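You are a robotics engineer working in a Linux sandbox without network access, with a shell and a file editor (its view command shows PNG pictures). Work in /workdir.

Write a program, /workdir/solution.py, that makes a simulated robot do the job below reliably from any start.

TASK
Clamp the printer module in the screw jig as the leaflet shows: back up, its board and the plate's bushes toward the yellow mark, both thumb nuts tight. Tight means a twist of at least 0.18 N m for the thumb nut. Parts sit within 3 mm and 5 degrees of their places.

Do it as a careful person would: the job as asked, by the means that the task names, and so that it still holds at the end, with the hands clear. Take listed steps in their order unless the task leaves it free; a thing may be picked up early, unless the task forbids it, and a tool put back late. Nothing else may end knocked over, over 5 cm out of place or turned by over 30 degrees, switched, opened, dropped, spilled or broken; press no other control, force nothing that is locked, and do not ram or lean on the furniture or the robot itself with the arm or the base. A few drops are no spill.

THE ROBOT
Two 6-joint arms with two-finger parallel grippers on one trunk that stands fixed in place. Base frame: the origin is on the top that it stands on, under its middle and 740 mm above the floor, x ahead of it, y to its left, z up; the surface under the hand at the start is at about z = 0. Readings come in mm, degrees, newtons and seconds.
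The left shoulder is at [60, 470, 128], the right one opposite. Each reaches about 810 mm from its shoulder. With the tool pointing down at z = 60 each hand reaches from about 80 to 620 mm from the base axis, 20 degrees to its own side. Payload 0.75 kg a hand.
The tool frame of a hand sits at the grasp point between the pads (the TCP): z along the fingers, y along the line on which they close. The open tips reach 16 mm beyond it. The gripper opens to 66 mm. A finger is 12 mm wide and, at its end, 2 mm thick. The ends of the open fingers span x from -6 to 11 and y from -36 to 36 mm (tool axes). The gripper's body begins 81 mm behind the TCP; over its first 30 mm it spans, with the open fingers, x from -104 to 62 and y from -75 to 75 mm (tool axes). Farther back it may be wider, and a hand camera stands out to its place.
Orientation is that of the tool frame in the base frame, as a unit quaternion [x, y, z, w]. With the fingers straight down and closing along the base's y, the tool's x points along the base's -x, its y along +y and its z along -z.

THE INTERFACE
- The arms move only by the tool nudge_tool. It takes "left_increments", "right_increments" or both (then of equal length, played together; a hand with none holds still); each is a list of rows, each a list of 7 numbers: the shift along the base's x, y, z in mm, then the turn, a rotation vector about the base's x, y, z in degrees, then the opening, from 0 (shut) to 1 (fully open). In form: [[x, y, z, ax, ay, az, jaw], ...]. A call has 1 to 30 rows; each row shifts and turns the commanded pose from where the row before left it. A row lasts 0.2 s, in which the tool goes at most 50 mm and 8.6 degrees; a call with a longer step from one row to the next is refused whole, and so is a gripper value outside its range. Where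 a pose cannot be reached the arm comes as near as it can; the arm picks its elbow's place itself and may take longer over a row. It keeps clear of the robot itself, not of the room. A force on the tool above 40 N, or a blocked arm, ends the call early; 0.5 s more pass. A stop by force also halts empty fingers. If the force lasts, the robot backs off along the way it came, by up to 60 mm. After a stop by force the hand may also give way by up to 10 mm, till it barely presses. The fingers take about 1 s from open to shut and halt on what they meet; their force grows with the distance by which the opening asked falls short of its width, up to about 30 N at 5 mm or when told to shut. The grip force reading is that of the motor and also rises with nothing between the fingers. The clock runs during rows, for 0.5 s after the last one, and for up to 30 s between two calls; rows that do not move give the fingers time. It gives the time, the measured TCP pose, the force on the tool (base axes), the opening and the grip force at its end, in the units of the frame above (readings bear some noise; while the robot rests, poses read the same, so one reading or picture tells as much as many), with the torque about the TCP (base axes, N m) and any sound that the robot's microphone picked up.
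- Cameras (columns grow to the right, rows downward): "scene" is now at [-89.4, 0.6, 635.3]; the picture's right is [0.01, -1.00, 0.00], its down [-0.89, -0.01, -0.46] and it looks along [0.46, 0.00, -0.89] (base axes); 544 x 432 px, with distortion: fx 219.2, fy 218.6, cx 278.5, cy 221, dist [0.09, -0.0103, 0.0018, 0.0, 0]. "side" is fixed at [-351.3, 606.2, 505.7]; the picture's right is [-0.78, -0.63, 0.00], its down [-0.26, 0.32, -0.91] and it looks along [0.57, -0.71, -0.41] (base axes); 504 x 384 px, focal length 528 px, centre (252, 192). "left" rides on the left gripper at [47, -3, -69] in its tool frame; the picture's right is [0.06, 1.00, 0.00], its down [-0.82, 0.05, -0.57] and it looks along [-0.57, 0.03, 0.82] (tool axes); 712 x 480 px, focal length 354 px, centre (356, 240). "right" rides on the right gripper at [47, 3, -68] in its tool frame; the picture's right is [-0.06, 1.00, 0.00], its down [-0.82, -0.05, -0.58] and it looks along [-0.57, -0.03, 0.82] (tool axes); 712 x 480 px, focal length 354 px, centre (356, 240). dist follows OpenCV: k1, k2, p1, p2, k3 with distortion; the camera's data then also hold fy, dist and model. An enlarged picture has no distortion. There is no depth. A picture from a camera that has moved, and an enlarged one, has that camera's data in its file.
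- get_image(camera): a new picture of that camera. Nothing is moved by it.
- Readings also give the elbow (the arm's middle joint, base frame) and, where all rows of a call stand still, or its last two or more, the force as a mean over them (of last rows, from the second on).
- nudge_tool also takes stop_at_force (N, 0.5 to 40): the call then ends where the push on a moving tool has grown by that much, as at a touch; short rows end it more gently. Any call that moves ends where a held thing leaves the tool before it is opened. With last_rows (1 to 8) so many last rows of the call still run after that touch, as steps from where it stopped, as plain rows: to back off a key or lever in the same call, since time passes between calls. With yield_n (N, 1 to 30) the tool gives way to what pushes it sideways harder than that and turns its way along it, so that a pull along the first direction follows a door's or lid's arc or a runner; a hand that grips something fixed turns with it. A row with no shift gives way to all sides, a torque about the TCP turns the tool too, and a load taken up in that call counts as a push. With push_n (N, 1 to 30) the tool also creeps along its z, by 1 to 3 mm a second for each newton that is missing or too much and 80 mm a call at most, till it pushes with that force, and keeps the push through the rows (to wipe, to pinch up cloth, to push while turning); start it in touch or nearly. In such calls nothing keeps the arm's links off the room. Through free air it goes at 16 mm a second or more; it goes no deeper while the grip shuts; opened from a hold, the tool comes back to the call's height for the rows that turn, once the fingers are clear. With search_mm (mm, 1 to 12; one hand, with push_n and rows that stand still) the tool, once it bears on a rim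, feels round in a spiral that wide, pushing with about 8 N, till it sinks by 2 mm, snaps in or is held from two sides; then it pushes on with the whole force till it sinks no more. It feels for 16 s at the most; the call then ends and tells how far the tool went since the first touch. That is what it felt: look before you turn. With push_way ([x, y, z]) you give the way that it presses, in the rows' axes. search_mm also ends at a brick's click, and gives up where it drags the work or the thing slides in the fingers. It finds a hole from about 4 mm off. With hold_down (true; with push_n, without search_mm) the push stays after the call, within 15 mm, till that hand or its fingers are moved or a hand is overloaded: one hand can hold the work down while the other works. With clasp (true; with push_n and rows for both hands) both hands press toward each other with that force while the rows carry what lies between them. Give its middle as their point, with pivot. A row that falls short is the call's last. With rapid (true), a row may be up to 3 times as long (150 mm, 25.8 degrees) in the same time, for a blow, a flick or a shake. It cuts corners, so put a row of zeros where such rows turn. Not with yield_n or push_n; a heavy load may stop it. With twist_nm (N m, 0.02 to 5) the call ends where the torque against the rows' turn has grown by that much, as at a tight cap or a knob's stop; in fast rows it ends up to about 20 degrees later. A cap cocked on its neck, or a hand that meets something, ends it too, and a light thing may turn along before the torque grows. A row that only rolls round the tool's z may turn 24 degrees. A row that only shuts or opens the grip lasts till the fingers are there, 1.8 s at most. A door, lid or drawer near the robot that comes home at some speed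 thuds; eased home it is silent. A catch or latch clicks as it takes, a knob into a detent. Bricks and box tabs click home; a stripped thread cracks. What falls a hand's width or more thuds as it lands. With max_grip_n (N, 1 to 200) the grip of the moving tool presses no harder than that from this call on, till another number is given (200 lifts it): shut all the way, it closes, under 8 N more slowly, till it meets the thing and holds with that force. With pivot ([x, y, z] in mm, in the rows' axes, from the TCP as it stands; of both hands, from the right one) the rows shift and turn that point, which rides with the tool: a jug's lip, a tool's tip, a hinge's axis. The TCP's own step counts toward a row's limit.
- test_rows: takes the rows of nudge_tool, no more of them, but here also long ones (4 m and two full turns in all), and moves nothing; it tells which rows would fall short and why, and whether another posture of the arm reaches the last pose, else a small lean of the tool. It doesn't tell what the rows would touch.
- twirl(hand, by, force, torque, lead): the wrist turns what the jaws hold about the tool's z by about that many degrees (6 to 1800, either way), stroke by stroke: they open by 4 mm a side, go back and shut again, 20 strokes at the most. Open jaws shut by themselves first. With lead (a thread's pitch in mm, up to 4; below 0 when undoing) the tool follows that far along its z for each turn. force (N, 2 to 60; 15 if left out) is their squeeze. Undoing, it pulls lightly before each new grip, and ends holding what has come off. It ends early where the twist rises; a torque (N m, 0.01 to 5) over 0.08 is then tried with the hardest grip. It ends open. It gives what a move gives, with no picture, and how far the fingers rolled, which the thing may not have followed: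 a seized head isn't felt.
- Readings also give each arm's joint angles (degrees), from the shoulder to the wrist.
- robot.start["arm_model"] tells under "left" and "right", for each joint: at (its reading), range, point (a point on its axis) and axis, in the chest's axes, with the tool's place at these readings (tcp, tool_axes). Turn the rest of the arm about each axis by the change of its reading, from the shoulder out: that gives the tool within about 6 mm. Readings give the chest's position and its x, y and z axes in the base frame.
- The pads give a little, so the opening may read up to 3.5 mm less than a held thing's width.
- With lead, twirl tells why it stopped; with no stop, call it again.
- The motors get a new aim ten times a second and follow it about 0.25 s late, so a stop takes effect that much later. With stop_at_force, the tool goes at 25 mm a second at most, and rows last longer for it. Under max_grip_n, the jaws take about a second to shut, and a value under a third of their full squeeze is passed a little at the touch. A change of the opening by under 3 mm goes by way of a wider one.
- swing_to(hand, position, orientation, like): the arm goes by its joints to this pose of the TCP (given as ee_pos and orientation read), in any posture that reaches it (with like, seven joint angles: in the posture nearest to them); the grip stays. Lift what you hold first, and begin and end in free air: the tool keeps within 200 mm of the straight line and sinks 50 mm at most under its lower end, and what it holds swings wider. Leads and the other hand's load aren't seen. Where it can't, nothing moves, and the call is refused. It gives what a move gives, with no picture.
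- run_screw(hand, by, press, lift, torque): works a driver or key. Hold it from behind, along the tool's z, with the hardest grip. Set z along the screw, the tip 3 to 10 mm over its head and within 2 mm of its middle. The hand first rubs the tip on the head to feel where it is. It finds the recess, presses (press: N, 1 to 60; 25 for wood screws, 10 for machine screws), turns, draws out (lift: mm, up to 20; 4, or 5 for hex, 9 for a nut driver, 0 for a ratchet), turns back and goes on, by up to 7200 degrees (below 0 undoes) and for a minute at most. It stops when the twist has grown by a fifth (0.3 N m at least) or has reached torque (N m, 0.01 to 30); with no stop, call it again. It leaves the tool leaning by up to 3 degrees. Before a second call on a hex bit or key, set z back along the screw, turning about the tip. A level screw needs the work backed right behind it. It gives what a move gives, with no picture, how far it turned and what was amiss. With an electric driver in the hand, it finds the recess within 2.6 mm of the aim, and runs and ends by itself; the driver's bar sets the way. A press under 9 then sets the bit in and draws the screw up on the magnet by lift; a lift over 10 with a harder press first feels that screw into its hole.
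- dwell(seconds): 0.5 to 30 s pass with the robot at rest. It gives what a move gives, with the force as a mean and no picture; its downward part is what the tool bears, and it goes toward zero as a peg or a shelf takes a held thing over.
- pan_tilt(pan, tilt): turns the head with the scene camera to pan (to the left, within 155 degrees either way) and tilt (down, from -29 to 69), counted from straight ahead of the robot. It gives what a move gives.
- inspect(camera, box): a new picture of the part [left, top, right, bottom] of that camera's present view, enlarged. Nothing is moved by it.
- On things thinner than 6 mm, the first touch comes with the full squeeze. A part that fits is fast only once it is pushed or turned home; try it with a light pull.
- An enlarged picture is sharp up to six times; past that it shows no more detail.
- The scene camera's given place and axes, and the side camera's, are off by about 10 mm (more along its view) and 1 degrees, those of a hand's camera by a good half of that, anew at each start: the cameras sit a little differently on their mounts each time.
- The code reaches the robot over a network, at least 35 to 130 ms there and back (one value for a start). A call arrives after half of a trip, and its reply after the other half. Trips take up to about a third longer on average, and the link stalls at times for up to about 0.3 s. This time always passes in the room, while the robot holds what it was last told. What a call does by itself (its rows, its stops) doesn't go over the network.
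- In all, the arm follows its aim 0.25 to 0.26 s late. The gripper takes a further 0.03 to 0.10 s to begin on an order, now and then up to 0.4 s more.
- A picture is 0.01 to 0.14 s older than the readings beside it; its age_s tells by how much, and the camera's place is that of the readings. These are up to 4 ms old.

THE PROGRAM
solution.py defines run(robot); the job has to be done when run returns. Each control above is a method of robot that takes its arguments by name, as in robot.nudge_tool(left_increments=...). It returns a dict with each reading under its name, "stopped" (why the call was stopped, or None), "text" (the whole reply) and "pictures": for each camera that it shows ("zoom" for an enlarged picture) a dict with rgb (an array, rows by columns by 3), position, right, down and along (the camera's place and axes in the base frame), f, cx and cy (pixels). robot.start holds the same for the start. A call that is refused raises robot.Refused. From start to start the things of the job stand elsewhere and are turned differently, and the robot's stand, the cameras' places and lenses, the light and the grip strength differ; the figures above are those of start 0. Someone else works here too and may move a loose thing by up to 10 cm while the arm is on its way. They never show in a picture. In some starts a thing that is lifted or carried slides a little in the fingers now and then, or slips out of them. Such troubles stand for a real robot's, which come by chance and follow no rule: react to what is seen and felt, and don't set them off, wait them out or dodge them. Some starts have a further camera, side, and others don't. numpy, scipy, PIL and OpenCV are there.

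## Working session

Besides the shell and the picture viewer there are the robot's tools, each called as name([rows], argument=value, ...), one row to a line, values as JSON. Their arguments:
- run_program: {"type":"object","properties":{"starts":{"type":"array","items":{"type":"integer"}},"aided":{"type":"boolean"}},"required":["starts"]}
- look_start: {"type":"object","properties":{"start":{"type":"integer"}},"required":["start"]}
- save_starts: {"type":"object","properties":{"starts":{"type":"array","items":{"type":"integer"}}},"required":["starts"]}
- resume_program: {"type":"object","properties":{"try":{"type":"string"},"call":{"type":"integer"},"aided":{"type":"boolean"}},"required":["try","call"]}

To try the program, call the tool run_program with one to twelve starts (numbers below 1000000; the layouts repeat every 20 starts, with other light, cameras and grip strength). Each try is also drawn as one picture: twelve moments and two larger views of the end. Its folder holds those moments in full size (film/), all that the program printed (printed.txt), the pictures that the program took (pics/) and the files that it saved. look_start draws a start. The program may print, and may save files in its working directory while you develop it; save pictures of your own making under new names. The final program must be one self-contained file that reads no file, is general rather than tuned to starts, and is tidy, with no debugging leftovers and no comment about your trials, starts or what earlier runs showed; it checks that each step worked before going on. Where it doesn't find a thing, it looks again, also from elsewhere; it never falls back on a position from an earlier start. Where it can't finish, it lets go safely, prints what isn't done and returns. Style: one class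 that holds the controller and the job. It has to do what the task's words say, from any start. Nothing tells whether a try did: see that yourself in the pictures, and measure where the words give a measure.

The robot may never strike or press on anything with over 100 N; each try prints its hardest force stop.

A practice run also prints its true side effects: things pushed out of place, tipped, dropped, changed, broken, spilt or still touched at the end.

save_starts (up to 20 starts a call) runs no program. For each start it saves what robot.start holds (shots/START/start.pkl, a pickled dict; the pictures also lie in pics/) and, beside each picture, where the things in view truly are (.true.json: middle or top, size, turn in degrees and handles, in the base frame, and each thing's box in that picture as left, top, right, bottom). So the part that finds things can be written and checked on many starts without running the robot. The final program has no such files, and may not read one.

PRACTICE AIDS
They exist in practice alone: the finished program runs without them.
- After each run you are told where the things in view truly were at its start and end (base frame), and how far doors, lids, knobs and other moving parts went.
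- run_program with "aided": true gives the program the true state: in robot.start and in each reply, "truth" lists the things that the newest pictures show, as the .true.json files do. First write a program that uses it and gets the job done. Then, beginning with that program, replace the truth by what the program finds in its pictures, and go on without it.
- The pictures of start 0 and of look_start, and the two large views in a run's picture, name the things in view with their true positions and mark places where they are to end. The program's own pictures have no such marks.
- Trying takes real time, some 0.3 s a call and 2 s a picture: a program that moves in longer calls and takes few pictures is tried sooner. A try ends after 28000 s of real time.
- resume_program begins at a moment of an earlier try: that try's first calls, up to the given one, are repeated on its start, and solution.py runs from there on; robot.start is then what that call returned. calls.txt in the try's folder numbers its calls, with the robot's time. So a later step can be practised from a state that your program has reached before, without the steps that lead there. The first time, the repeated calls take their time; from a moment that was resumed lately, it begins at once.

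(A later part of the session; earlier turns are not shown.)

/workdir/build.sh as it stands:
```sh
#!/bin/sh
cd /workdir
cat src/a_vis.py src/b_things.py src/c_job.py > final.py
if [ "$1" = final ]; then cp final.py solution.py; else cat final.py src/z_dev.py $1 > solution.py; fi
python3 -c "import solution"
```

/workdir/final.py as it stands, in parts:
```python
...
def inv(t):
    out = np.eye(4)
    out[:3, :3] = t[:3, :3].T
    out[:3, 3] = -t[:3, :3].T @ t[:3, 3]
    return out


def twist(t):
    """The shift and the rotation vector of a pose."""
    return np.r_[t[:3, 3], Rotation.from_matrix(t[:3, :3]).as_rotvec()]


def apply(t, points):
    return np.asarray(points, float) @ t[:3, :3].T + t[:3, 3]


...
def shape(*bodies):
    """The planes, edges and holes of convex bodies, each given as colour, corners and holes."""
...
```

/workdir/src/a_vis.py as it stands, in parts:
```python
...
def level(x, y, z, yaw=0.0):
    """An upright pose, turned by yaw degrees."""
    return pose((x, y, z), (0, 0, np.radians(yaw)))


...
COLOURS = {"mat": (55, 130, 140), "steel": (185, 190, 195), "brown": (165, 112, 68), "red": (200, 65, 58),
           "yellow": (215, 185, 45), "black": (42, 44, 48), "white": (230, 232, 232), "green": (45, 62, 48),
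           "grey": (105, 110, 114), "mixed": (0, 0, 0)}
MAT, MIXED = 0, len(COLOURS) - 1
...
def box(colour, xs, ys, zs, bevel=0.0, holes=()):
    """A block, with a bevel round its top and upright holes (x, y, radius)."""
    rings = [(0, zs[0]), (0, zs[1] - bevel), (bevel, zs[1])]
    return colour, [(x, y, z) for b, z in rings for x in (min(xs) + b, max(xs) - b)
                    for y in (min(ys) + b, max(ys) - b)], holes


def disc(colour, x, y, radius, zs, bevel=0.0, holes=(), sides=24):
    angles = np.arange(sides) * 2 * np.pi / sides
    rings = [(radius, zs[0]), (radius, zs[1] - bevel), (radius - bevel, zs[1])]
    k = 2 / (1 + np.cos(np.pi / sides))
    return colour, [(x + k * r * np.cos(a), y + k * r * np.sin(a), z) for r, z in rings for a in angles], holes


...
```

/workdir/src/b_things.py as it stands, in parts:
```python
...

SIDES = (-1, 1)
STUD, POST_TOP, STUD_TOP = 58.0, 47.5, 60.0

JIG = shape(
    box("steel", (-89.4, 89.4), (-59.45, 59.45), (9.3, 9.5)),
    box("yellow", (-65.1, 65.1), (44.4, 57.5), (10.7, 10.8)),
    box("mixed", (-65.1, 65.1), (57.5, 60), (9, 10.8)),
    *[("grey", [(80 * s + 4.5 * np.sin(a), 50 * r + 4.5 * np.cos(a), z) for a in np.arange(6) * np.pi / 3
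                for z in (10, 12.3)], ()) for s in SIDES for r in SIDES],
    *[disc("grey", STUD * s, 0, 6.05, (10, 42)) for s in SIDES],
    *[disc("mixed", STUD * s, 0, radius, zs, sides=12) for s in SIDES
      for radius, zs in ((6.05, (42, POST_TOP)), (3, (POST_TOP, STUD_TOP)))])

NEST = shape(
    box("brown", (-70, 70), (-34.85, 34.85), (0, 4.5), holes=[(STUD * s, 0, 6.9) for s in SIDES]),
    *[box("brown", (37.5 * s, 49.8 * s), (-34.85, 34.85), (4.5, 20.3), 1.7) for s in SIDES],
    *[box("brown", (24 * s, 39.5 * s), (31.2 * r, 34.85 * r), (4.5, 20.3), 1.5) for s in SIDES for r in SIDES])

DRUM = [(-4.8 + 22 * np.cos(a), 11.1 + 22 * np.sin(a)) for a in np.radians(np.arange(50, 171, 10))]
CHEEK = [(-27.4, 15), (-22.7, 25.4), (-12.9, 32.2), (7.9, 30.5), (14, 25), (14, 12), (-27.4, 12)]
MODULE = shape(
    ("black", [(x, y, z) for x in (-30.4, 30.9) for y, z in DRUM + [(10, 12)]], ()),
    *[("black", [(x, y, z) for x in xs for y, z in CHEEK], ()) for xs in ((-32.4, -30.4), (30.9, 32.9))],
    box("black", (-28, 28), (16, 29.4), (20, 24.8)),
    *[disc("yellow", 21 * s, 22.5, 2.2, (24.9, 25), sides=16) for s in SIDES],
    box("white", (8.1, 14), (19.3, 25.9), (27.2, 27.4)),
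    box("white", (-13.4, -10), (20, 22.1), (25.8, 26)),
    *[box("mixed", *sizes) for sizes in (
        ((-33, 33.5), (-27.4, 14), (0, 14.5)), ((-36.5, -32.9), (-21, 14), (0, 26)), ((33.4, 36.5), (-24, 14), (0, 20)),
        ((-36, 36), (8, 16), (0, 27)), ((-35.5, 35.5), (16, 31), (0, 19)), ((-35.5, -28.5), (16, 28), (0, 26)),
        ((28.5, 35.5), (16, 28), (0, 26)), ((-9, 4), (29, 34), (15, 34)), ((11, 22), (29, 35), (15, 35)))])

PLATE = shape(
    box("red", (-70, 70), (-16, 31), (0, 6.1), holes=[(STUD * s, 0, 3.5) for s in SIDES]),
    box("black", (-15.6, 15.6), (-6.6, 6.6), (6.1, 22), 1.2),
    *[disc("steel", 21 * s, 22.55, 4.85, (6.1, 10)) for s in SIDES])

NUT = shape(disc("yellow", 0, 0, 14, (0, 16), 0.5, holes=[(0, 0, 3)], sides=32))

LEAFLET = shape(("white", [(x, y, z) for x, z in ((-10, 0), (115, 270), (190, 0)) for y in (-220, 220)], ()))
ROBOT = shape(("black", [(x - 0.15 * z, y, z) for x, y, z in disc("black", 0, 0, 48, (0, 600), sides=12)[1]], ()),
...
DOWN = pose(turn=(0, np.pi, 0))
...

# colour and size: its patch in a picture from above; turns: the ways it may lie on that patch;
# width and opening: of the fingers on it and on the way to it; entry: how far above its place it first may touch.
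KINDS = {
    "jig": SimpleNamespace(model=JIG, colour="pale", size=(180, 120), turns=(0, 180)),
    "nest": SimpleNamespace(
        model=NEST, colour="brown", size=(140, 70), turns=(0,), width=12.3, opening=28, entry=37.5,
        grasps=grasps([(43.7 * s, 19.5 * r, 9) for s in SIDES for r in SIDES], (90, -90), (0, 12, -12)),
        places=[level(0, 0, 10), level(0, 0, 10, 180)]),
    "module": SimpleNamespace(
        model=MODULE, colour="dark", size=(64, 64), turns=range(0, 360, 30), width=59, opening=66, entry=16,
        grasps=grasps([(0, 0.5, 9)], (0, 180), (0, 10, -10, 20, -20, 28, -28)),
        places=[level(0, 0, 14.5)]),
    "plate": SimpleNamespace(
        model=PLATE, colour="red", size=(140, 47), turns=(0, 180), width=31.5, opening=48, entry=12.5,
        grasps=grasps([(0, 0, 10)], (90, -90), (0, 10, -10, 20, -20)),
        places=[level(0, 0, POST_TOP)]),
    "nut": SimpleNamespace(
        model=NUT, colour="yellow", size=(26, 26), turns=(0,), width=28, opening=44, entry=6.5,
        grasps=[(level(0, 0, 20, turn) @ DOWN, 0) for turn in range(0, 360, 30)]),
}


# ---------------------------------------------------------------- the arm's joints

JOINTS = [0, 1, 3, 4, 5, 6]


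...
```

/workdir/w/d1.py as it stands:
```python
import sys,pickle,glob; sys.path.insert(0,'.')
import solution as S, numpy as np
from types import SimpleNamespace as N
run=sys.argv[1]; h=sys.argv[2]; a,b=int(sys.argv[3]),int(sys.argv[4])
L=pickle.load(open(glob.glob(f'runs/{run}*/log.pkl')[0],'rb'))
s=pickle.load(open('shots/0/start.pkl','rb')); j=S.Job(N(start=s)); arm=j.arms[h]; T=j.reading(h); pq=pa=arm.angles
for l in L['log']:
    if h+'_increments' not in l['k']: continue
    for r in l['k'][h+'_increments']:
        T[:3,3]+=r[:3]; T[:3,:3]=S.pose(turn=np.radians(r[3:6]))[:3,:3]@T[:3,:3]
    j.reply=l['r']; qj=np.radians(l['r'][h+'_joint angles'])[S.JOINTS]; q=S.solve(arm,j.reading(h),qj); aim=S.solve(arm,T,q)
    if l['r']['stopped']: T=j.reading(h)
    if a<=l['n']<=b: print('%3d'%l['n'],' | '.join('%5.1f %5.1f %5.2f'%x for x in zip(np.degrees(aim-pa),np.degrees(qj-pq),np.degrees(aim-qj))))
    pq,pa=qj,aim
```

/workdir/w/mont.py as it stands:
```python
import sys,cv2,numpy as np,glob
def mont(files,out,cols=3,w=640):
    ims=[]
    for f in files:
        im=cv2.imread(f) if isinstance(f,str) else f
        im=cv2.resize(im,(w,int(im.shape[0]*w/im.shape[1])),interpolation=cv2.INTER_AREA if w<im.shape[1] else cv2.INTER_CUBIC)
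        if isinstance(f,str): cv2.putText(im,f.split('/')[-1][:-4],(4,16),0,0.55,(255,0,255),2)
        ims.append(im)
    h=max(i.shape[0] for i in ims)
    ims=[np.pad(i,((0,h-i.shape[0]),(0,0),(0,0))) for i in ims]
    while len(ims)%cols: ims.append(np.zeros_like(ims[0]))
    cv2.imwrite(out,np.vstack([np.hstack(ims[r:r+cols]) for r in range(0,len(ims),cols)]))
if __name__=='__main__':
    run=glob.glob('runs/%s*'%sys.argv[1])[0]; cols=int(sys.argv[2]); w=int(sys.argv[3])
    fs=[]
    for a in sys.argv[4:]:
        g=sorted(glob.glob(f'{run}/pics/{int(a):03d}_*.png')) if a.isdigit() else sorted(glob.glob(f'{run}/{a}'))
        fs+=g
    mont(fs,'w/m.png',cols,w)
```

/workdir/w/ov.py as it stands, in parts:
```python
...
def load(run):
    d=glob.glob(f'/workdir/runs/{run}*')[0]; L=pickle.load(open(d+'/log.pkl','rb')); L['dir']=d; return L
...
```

```bash
cd /workdir && cat runs/007_start7/printed.txt | cut -c1-220 | head -30; python3 w/d1.py 006 left 33 66 | cut -c1-200; cat shots/0/pics/000_scene.true.json | python3 -c "
import json,sys
for t in json.load(sys.stdin)['things']: print(t)" | cut -c1-250
```

```text
0]
right_orientation: [-0.001, 1.0, -0.005, -0.003]
right_contact_force: [2.4, 3.4, 2.7]
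right_torque: [-0.16, 0.19, 0.0]
right_grip_width: 65.8
right_finger_force: 0.1
right_joint angles: [51.9, 17.6, 0.0, 65.0, 0.0, 98.2, 51.8]
right_elbow: [153.0, -351.2, 395.7]
chest position: [0.0, -0.1, 127.9]
chest axes: [[1.0, 0.0001, 0.0], [-0.0001, 1.0, 0.0], [0.0, 0.0, 1.0]]
head pan, tilt: [-0.3, 64.8]
left 0 q [ 29.01 -29.05 115.87   0.02  93.22  28.96] lag after swing [-0.35 -1.04  0.22  0.   -0.11 -0.46]
    centre [ 0.03 -0.52 -0.34 -0.04  0.01  0.04] W [0.23 0.98 0.83 0.3  0.38 0.53] rep [0.12 0.13 0.12 0.2  0.02 0.24] creep [-0.03  0.08 -0.17  0.1   0.03 -0.14]
]
right_orientation: [0.0, 1.0, -0.005, -0.011]
right_contact_force: [7.0, 5.5, 6.8]
right_torque: [-0.21, 0.27, -0.04]
right_grip_width: 65.8
right_finger_force: 0.1
right_joint angles: [29.1, -27.7, 0.0, 115.6, 0.1, 93.5, 29.1]
right_elbow: [-15.6, -512.8, 423.5]
chest position: [0.0, -0.1, 127.9]
chest axes: [[1.0, -0.0001, 0.0], [0.0001, 1.0, 0.0], [0.0, 0.0, 1.0]]
head pan, tilt: [-0.3, 64.8]
right 0 q [ 29.05 -29.02 115.86   0.02  93.21  29.01] lag after swing [ 0.05 -1.39  0.35 -0.11 -0.34  0.04]
    centre [ 0.04 -0.49 -0.37 -0.02  0.1   0.14] W [0.09 1.33 1.02 0.49 0.45 0.35] rep [0.08 0.12 0.03 0.05 0.02 0.19] creep [-0.04  0.1  -0.16  0.    0.06 -0.04]
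left 1 q [57.08 10.61 93.31  0.01 76.13 17.03] lag after swing [ 0.28 -0.01 -0.95 -0.   -0.18 -0.1 ]
    centre [ 0.07 -1.09 -0.45 -0.03  0.04  0.09] W [0.3  1.75 0.7  0.22 0.26 0.27] rep [0.07 0.26 0.31 0.4  0.12 0.32] creep [ 0.04  0.1  -0.04 -0.   -0.06  0.04]
right 1 q [57.09 10.64 93.26  0.01 76.14 17.05] lag after swing [ 0.35  0.   -0.94 -0.24 -0.32 -0.19]
    centre [-0.03 -1.2  -0.31 -0.07 -0.04 -0.12] W [0.27 2.08 1.   0.25 0.5  0.25] rep [0.06 0.33 0.34 0.24 0.19 0.07] creep [ 0.09  0.13 -0.21  0.    0.08  0.09]
 34  -0.0   0.0  0.44 |   0.3   0.3  1.35 |   0.4   0.5 -0.08 |  -0.1   0.1 -1.04 |  -0.7  -1.0 -0.43 |   0.8   0.3  1.17
 35  -0.0   0.0  0.39 |   0.0   0.0  1.35 |  -0.0   0.1 -0.21 |  -0.2  -0.1 -1.10 |   0.7   0.1  0.17 |   0.0   0.0  1.19
 36  -0.1  -0.1  0.40 |   2.0   1.9  1.47 |   1.2   1.1 -0.10 |   0.1   0.0 -1.02 |  -3.8  -3.1 -0.50 |  -0.0  -0.1  1.29
 37   0.1   0.0  0.48 |   1.3   1.2  1.57 |   0.8   0.8 -0.11 |  -0.0   0.0 -1.06 |  -2.2  -2.0 -0.70 |   0.1   0.0  1.40
 38  -0.0   0.0  0.48 |  -0.0   0.1  1.47 |  -0.0   0.0 -0.11 |   0.0   0.0 -1.06 |   0.0   0.0 -0.70 |  -0.0   0.0  1.40
 39   0.0  -0.1  0.58 |  -5.1  -3.1 -0.48 |  -2.4  -1.5 -1.03 |  -0.0   0.2 -1.26 |   5.1   4.5 -0.07 |   0.0  -0.3  1.71
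 42   0.0   0.2  0.38 |  -5.8  -5.6 -0.64 |  -6.1  -6.2 -0.95 |  -0.0  -0.5 -0.79 |  11.9  11.7  0.10 |   0.1   1.1  0.67
 43   8.3   8.7 -0.07 |  34.2  32.8  0.80 | -47.9 -47.3 -1.56 |   1.0  -0.3  0.52 |  16.2  15.5  0.76 |  55.0  55.8 -0.15
 45  -5.4  -5.2 -0.32 |  10.8  10.5  1.07 | -18.8 -18.0 -2.35 |   0.7   0.7  0.49 |   7.5   7.0  1.30 |  -5.9  -5.6 -0.45
 47  -3.9  -4.1 -0.13 | -19.6 -16.8 -1.68 |  30.9  28.7 -0.16 |   0.2   0.5  0.16 | -13.2 -11.9 -0.03 |  -3.9  -4.3 -0.00
 48   0.6   0.3  0.15 |  -0.6  -0.8 -1.52 |   1.4   1.6 -0.38 |  -0.9  -0.7 -0.02 |  -0.7  -1.0  0.24 |   1.0   0.5  0.51
 50  -0.5  -0.1 -0.26 |   3.4   0.9  1.02 |   2.2   2.5 -0.65 |   0.7   0.2  0.47 |  -3.4  -3.5  0.33 |   0.0   0.6 -0.08
 51  -0.1  -0.1 -0.22 |   0.4   0.5  0.96 |  -0.9  -0.1 -1.47 |   0.2   0.4  0.27 |  -0.0   0.0  0.30 |  -1.3  -0.8 -0.58
 53   0.1   0.0 -0.14 |   0.0   0.1  0.86 |  -0.2  -0.2 -1.50 |  -0.1   0.0  0.20 |   0.0   0.0  0.33 |   0.1   0.0 -0.51
 54   0.5   0.1  0.23 |   0.0   0.0  0.88 |  -0.2   0.0 -1.68 |  -0.5  -0.2 -0.11 |   0.1  -0.3  0.70 |   0.0  -0.5 -0.01
 55  -0.0   0.2 -0.02 |  -0.0   0.0  0.87 |  -0.2  -0.2 -1.64 |   0.1  -0.3  0.28 |   0.9   0.6  1.00 |   1.1   1.1 -0.05
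 56  -0.6  -0.4 -0.19 |  -0.1   0.0  0.81 |   0.0  -0.1 -1.54 |   0.8   0.9  0.17 |  -0.7   0.0  0.33 |  -1.1  -0.6 -0.56
 57   0.6   0.4  0.01 |  -2.2   0.0 -1.41 |   1.0   0.1 -0.62 |  -0.9  -0.8  0.07 |  -0.3  -0.4  0.39 |   0.0  -0.3 -0.22
 58  -0.5  -0.3 -0.18 |  -0.0  -0.2 -1.25 |   0.0   0.4 -1.02 |   0.6   0.6  0.02 |   0.7   0.3  0.74 |   0.9   0.5  0.13
 59  -0.0   0.0 -0.18 |   2.5   0.3  0.97 |   0.7   0.2 -0.57 |   0.0  -0.1  0.13 |  -1.5  -1.1  0.32 |  -0.0   0.3 -0.19
 60  -0.0  -0.1 -0.08 |   0.6   0.3  1.31 |   0.9   1.3 -0.94 |   0.1  -0.1  0.32 |  -0.9  -1.5  0.91 |  -0.9  -0.6 -0.52
 61  -0.0   0.0 -0.11 |   0.7   0.7  1.36 |   0.3   0.2 -0.85 |   0.3   0.2  0.43 |  -0.5  -0.5  0.89 |   0.7   0.0  0.19
 62   0.5   0.0  0.39 |   0.6   0.3  1.65 |   0.7   0.6 -0.76 |  -0.1   0.1  0.26 |  -1.1  -1.0  0.82 |   0.3   0.3  0.15
 63   0.1   0.0  0.44 |   0.7   0.8  1.53 |   0.7   0.5 -0.60 |   0.1  -0.1  0.44 |  -1.1  -1.3  1.04 |  -0.7  -0.1 -0.41
 64   0.1   0.1  0.39 |   0.4   0.3  1.62 |   0.6   0.7 -0.67 |   0.0  -0.1  0.57 |  -0.9  -1.0  1.12 |   0.0   0.1 -0.48
 65  -0.0   0.0  0.37 |   0.7   0.2  2.14 |   0.5   0.1 -0.31 |   0.2   0.0  0.81 |  -0.9  -0.5  0.75 |  -0.2  -0.1 -0.54
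{'name': 'module nest', 'centre': [175.0, 164.0, 11.0], 'size': [140.0, 70.0, 21.0], 'yaw': -137.0, 'tilt': 0, 'foot_top_z': [0.0, 21.0], 'box': [207, 219, 253, 265]}
{'name': 'bare printer module', 'centre': [300.0, 241.0, 16.0], 'size': [71.0, 62.0, 32.0], 'yaw': 87.0, 'tilt': 180, 'foot_top_z': [0.0, 32.0], 'box': [197, 193, 223, 214]}
{'name': 'guide plate', 'centre': [329.0, -197.0, 11.0], 'size': [140.0, 47.0, 22.0], 'yaw': -39.0, 'tilt': 0, 'foot_top_z': [0.0, 22.0], 'box': [324, 181, 359, 216]}
{'name': 'thumb nut', 'centre': [115.0, -110.0, 8.0], 'size': [28.0, 28.0, 16.0], 'yaw': 167.0, 'tilt': 0, 'foot_top_z': [0.0, 16.0], 'box': [316, 253, 327, 264]}
{'name': 'thumb nut', 'centre': [367.0, -41.0, 8.0], 'size': [28.0, 28.0, 16.0], 'yaw': 12.0, 'tilt': 0, 'foot_top_z': [0.0, 16.0], 'box': [291, 184, 299, 192]}
{'name': 'screw jig leaflet', 'centre': [531.0, 17.0, 133.0], 'size': [420.0, 193.0, 265.0], 'yaw': -91.0, 'tilt': 0, 'foot_top_z': [0.0, 265.0], 'box': [210, 68, 346, 174]}
{'name': 'solder reel', 'centre': [465.0, -410.0, 15.0], 'size': [54.0, 54.0, 29.0], 'yaw': 130.0, 'tilt': 0, 'foot_top_z': [0.0, 29.0], 'box': [389, 154, 410, 172]}
{'name': 'top case', 'centre': [265.0, 500.0, 16.0], 'size': [86.0, 139.0, 32.0], 'yaw': -88.0, 'tilt': 0, 'foot_top_z': [0.0, 32.0], 'box': [102, 195, 146, 236]}
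{'name': 'pink display cloth', 'centre': [544.0, 438.0, 20.0], 'corners': [[456.0, 539.0, 6.0], [552.0, 313.0, 1.0], [585.0, 303.0, 1.0], [543.0, 542.0, 15.0]], 'top_z': 72.0, 'box': [127, 130, 201, 169]}
```

```bash
cd /workdir && cat > w/e1.py <<'E'
import sys; sys.path.insert(0,'w')
from ov import *
L=load('006')
for f in L['fits']:
    if f['name'] in('module','nest') and f['camera']!='scene camera':
        T=S.inv(f['seen'].at)@f['frames']['left']; print(f['n'],f['name'],T[:3,3],S.apply(T,S.TIP),np.degrees(S.twist(S.inv(S.DOWN)@T)[3:]),f['widths']['left'])
E
python3 w/e1.py; python3 w/mont.py 006 2 900 v080.jpg v087.jpg v105.jpg v123.jpg
```

```text
26 nest [ 38.31  20.53 157.49] [ 37.93  24.67 141.67] [-1.08  3.1  89.59] 27.4
29 nest [47.08 -5.03 89.54] [46.97 -1.34 73.6 ] [-0.51  1.13 90.01] 27.4
33 nest [ 43.16 -23.43  56.52] [ 43.16 -20.01  40.53] [ 0.01  0.09 90.25] 27.4
40 nest [ 43.76 -22.74  25.86] [ 43.82 -19.22   9.89] [-0.5   0.14 89.95] 11.3
44 nest [ 43.76 -22.51  26.11] [ 43.81 -19.01  10.13] [-0.41  0.11 89.85] 11.3
46 nest [ 43.76 -22.47  26.17] [ 43.8  -18.98  10.19] [-0.38  0.15 89.87] 11.3
49 nest [ 43.77 -22.49  26.16] [ 43.78 -18.99  10.18] [-0.35  0.21 89.84] 11.3
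52 nest [ 43.75 -22.5   26.2 ] [ 43.78 -18.96  10.23] [-0.48  0.28 89.83] 11.3
66 nest [ 43.79 -22.24  26.2 ] [ 43.79 -18.72  10.23] [-0.37  0.28 89.75] 11.3
72 nest [ 45.29 -16.7   54.56] [ 45.97 -12.77  38.69] [-3.34 -0.3  90.54] 66.1
77 module [-28.1   -2.43 152.03] [-31.45  -2.53 136.02] [ 0.36 -0.17 -0.08] 66.1
80 module [-15.7   -0.15  92.17] [-19.05   0.07  76.16] [-0.64 -0.18  0.72] 66.1
87 module [ 5.9   4.17 58.44] [ 2.85  4.44 42.37] [-0.93 -1.24  0.13] 66.1
98 module [ 5.6   2.43 26.74] [ 2.26  2.66 10.73] [-0.91 -0.2  -0.29] 58.3
103 module [ 5.64  2.43 26.64] [ 2.31  2.73 10.63] [-1.12 -0.25 -0.25] 58.3
105 module [ 5.65  2.43 26.61] [ 2.33  2.76 10.6 ] [-1.21 -0.32 -0.27] 58.3
110 module [ 5.65  2.44 26.58] [ 2.36  2.77 10.56] [-1.21 -0.41 -0.23] 58.3
114 module [ 5.62  2.43 26.58] [ 2.36  2.75 10.55] [-1.18 -0.52 -0.17] 58.3
123 module [ 5.59  2.38 26.4 ] [ 2.4   2.69 10.36] [-1.16 -0.73 -0.15] 57.7
129 module [ 0.23 -0.67 80.73] [-3.12 -0.5  64.72] [-0.63 -0.19 -0.11] 66.1
```

View /workdir/w/m.png

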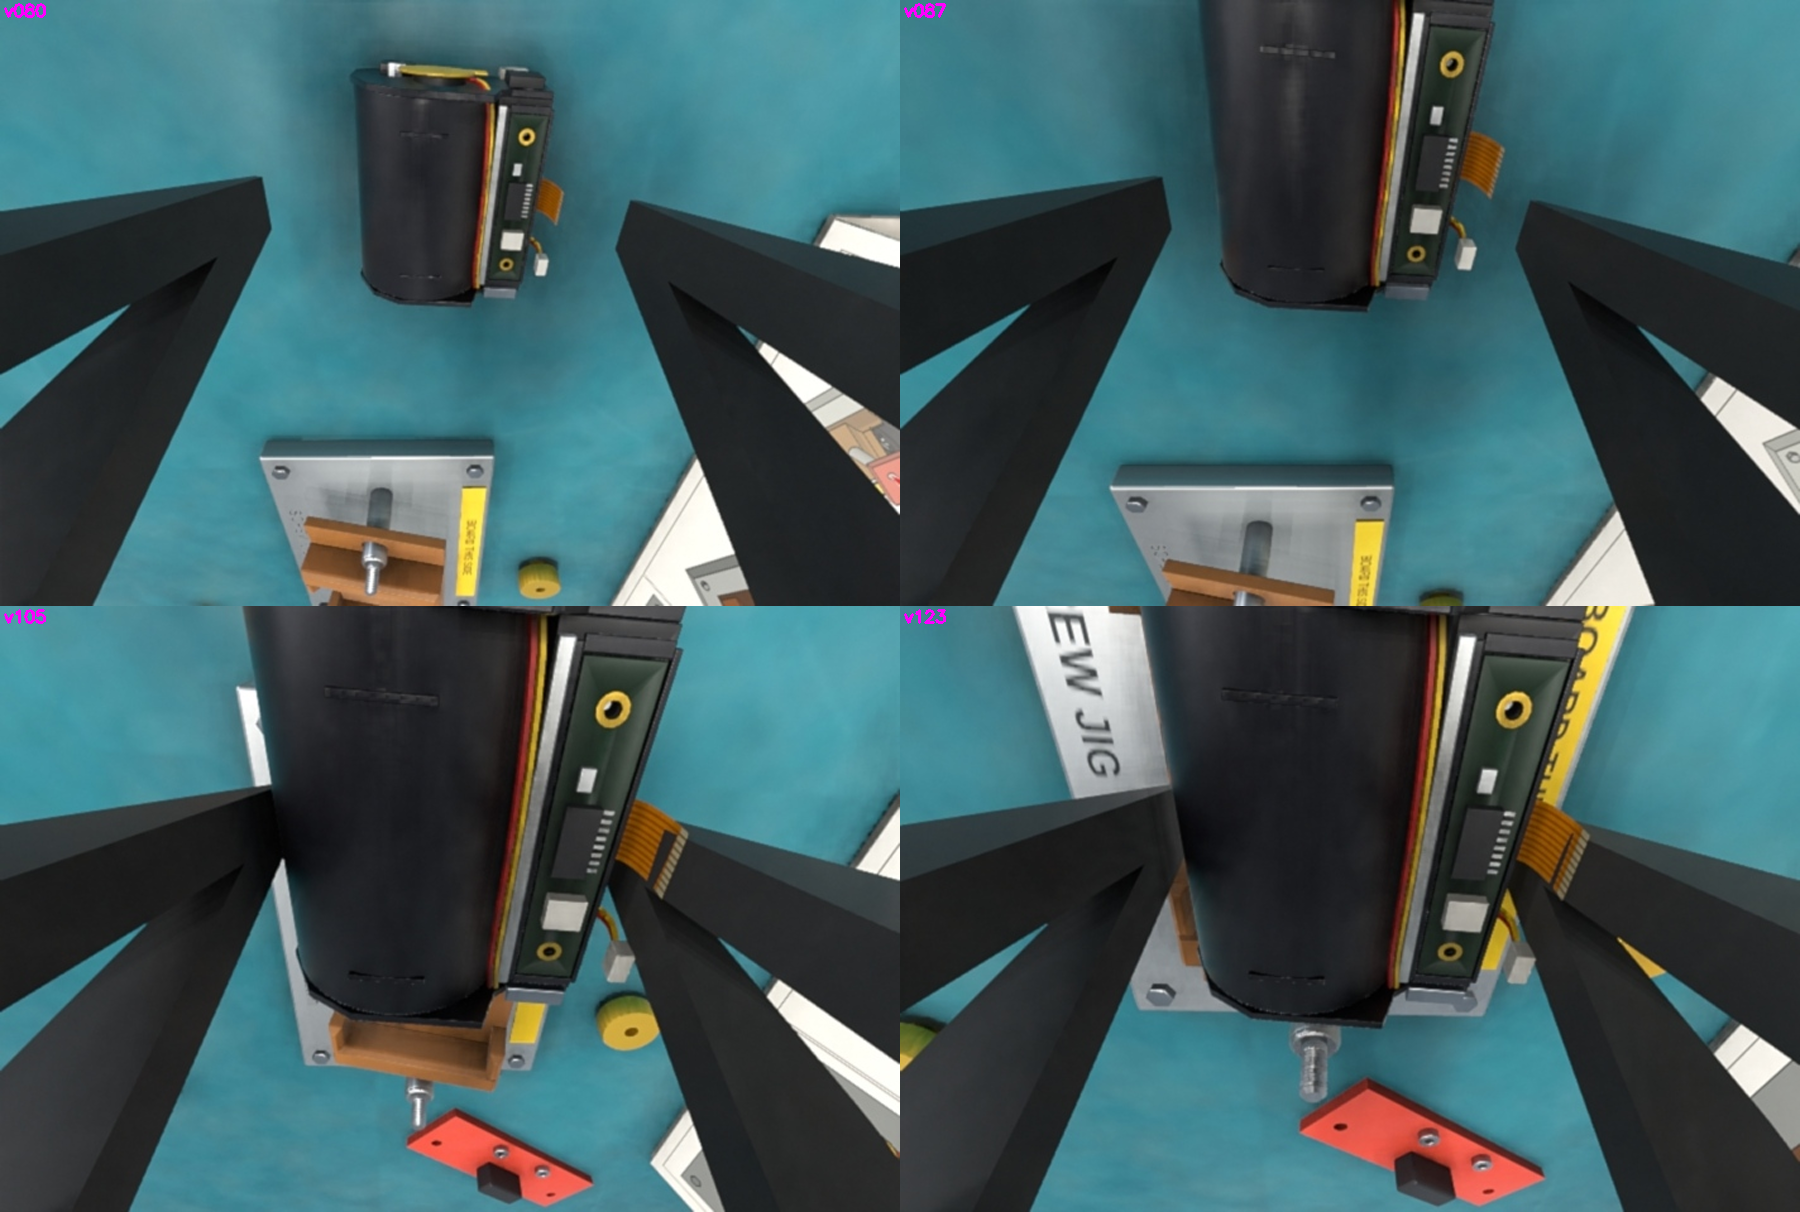

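```bash
cd /workdir && python3 - <<'E'
import cv2,numpy as np,glob
a=cv2.imread('runs/002_start0/pics/007_zoom.png'); print(a.shape)
b=cv2.imread('runs/002_start0/pics/010_zoom.png')
c=cv2.imread('runs/002_start0/pics/005_zoom.png')
d=cv2.imread('runs/002_start0/pics/006_zoom.png')
H,W=a.shape[:2]
def cr(im,x0,y0,x1,y1): return cv2.resize(im[int(y0*H):int(y1*H),int(x0*W):int(x1*W)],(900,700),interpolation=cv2.INTER_CUBIC)
cv2.imwrite('w/m.png',np.vstack([np.hstack([cr(a,.25,.33,.82,.88),cr(b,.18,.25,.75,.8)]),np.hstack([cr(c,.05,.45,.5,.9),cr(d,.52,.28,1,.75)])]))
E
ls runs/00[45]*/pics | grep png | tr '\n' ' '
```

```text
(435, 544, 3)
000_left.png 000_right.png 000_scene.png 000_side.png 003_scene.png 005_left.png 006_zoom.png 008_left.png 009_zoom.png 012_left.png 013_zoom.png 015_left.png 016_zoom.png 019_left.png 020_zoom.png 022_left.png 023_zoom.png 025_left.png 026_zoom.png 029_left.png 030_zoom.png 032_left.png 033_zoom.png 036_left.png 037_zoom.png 040_left.png 041_zoom.png 044_left.png 045_zoom.png 047_left.png 048_zoom.png 050_left.png 051_zoom.png 055_right.png 056_zoom.png 058_right.png 059_zoom.png 062_right.png 063_zoom.png 065_right.png 066_zoom.png 069_right.png 070_zoom.png 073_right.png 074_zoom.png 077_right.png 078_zoom.png 080_right.png 081_zoom.png 083_right.png 084_zoom.png 087_right.png 088_zoom.png 090_right.png 091_zoom.png 095_left.png 096_zoom.png 099_left.png 100_zoom.png 000_left.png 000_right.png 000_scene.png 000_side.png 003_right.png 006_right.png 007_zoom.png 009_right.png 011_right.png 014_right.png 016_right.png 018_right.png 020_right.png 022_right.png 025_right.png 027_right.png 029_right.png 031_right.png 033_right.png 036_right.png 038_right.png 040_right.png 042_right.png 044_right.png 047_right.png 049_right.png 051_right.png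 053_right.png 055_right.png 058_right.png 060_right.png 062_right.png 064_right.png 066_right.png 069_right.png 071_right.png 073_right.png 075_right.png 077_right.png 080_right.png 082_right.png 084_right.png 086_right.png 088_right.png 091_right.png 093_right.png 095_right.png 097_right.png 099_right.png 102_right.png 104_right.png 106_right.png 108_right.png 110_right.png 113_right.png 115_right.png 117_right.png 119_right.png 121_right.png 124_right.png 126_right.png 128_right.png 130_right.png 132_right.png 135_right.png 137_right.png 139_right.png 141_right.png 143_right.png 146_right.png 148_right.png 150_right.png 152_right.png 154_right.png 157_right.png 159_right.png 161_right.png 163_right.png 165_right.png 168_right.png 170_right.png 172_right.png 174_right.png 176_right.png 179_right.png 181_right.png 183_right.png 185_right.png 187_right.png 190_right.png 192_right.png 194_right.png 196_right.png 198_right.png 201_right.png 203_right.png 205_right.png 207_right.png 209_right.png 211_right.png 214_right.png 216_right.png 218_right.png 220_right.png 222_right.png 225_right.png 227_right.png 229_right.png 231_right.png 234_right.png 236_right.png 238_right.png 240_right.png 243_right.png 245_right.png 
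```

View /workdir/w/m.png

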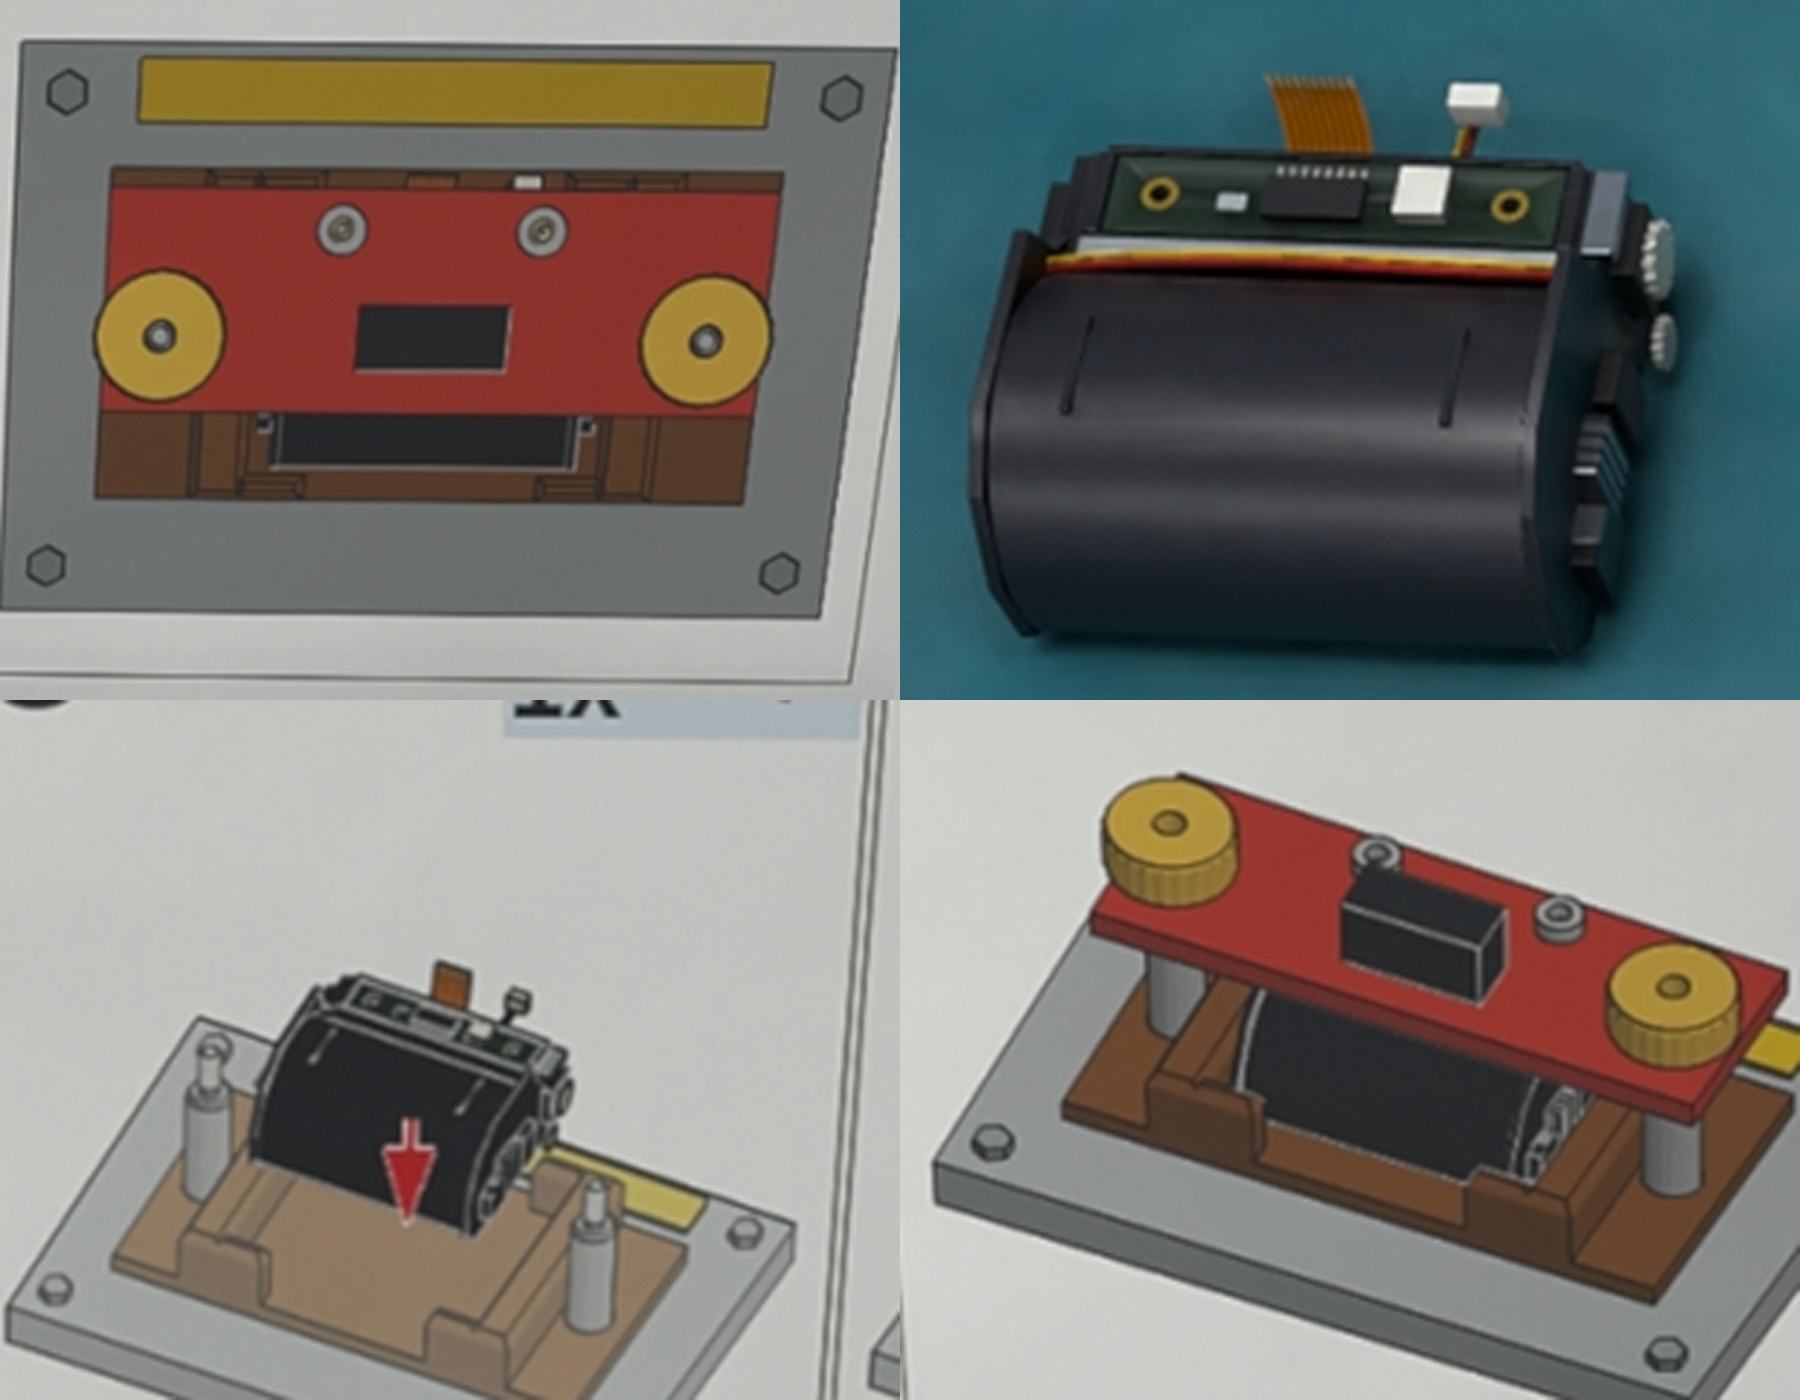

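```bash
cd /workdir && python3 - <<'E'
import re
s=open('src/b_things.py').read()
a=s.index('SIDES = (-1, 1)'); b=s.index('LEAFLET =')
s=s[:a]+'''SIDES = (-1, 1)
STUD, BED, POST_TOP, STUD_TOP = 58.0, 12.0, 49.5, 62.0

JIG = shape(
    box("steel", (-89.4, 89.4), (-59.45, 59.45), (11.3, 11.5)),
    box("yellow", (-65.1, 65.1), (44.4, 57.5), (12.7, 12.8)),
    box("mixed", (-65.1, 65.1), (57.5, 60), (11, 12.8)),
    *[("grey", [(80 * s + 4.5 * np.sin(a), 50 * r + 4.5 * np.cos(a), z) for a in np.arange(6) * np.pi / 3
                for z in (BED, 14.3)], ()) for s in SIDES for r in SIDES],
    *[disc("grey", STUD * s, 0, 6.05, (BED, 44)) for s in SIDES],
    *[disc("mixed", STUD * s, 0, radius, zs, sides=12) for s in SIDES
      for radius, zs in ((6.05, (44, POST_TOP)), (3, (POST_TOP, STUD_TOP)))])

NEST = shape(
    box("brown", (-70, 70), (-34.85, 34.85), (0, 4.5), holes=[(STUD * s, 0, 6.9) for s in SIDES]),
    *[box("brown", (37.5 * s, 49.8 * s), (-34.85, 34.85), (4.5, 20.3), 1.7) for s in SIDES],
    *[box("brown", (24 * s, 39.5 * s), (31.2 * r, 34.85 * r), (4.5, 20.3), 1.5) for s in SIDES for r in SIDES])

DRUM = [(-4.8 + 22 * np.cos(a), 11.1 + 22 * np.sin(a)) for a in np.radians(np.arange(50, 191, 10))]
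CHEEK = [(-27.4, 15), (-22.7, 25.4), (-12.9, 32.2), (7.9, 30.5), (14, 25), (14, 12), (-27.4, 12)]
MODULE = shape(
    ("black", [(x, y, z) for x in (-30.4, 30.9) for y, z in DRUM + [(10, 7)]], ()),
    *[("black", [(x, y, z) for x in xs for y, z in CHEEK], ()) for xs in ((-32.4, -30.4), (30.9, 32.9))],
    box("black", (-28, 28), (16, 29.4), (20, 24.8)),
    *[disc("yellow", 21 * s, 22.5, 2.2, (24.9, 25), sides=16) for s in SIDES],
    box("white", (8.1, 14), (19.3, 25.9), (27.2, 27.4)),
    box("white", (-13.4, -10), (20, 22.1), (25.8, 26)),
    *[box("mixed", *sizes) for sizes in (
        ((-32, 32.5), (-26, 14), (0, 8)), ((-36.5, -32.9), (-21, 14), (0, 26)), ((33.4, 36.5), (-24, 14), (0, 20)),
        ((-36, 36), (8, 16), (0, 27)), ((-35.5, 35.5), (16, 29), (0, 19)), ((-35.5, -28.5), (16, 28), (0, 26)),
        ((28.5, 35.5), (16, 28), (0, 26)), ((-9, 4), (29, 34), (15, 34)), ((11, 22), (29, 35), (15, 35)))])

PLATE = shape(
    box("red", (-70, 70), (-16, 31), (0, 6.1), holes=[(STUD * s, 0, 3.5) for s in SIDES]),
    box("black", (-15.6, 15.6), (-6.6, 6.6), (6.1, 22), 1.2),
    *[disc("steel", 21 * s, 22.55, 4.85, (6.1, 10)) for s in SIDES])

NUT = shape(disc("yellow", 0, 0, 13.9, (5.5, 16), 0.3, sides=32), disc("bore", 0, 0, 3, (16, 16.1)),
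            disc("mixed", 0, 0, 7, (0, 5.5), sides=12))

'''+s[b:]
a=s.index('# colour and size'); b=s.index('# ---------------------------------------------------------------- the arm')
s=s[:a]+'''# colour and size: its patch in a picture from above; turns: the ways it may lie on that patch;
# width and opening: of the fingers on it and on the way to it; entry: how far above its place it first may touch;
# grasps: for putting it in place; lifts: further ones, for only moving it.
KINDS = {
    "jig": SimpleNamespace(model=JIG, colour="pale", size=(180, 120), turns=(0, 180)),
    "nest": SimpleNamespace(
        model=NEST, colour="brown", size=(140, 70), turns=(0,), width=11.5, opening=32, entry=POST_TOP - BED,
        grasps=grasps([(43.7 * s, 19.5 * r, 9) for s in SIDES for r in SIDES], (90, -90), (0, 12, -12)), lifts=[],
        places=[level(0, 0, BED), level(0, 0, BED, 180)]),
    "module": SimpleNamespace(
        model=MODULE, colour="dark", size=(64, 64), turns=range(0, 360, 30), width=58.5, opening=66, entry=16,
        grasps=grasps([(0, 2.3, 9)], (0, 180), (0, 10, -10, 20, -20, 28, -28)), lifts=[],
        places=[level(0, -0.5, BED + 4.5)]),
    "plate": SimpleNamespace(
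        model=PLATE, colour="red", size=(140, 47), turns=(0, 180), width=30.5, opening=52, entry=STUD_TOP - POST_TOP,
        grasps=grasps([(0, 0, 10)], (90, -90), (0, 10, -10, 20, -20)), lifts=[],
        places=[level(0, 0, POST_TOP)]),
    "nut": SimpleNamespace(
        model=NUT, colour="yellow", size=(26, 26), turns=(0,), width=27, opening=48, entry=STUD_TOP - POST_TOP - 6,
        grasps=[(level(0, 0, 20, turn) @ DOWN, 0) for turn in range(0, 360, 30)],
        lifts=grasps([(0, 0, 6)], range(0, 360, 30), (15, -15, 28, -28)),
        places=[level(STUD * s, 0, POST_TOP + 6) for s in SIDES]),
}


'''+s[b:]
open('src/b_things.py','w').write(s)
s=open('src/a_vis.py').read()
s=s.replace('''"green": (45, 62, 48),
           "grey": (105, 110, 114), "mixed"''','''"bore": (105, 80, 15),
           "grey": (105, 110, 114), "mixed"''')
open('src/a_vis.py','w').write(s)
E
./build.sh; refit=1 python3 w/ov.py 006 3 620 7:module 77:module 80:module 87:module 105:module 9:nut 13:nut 10:nut
```

```text
(no output)
```

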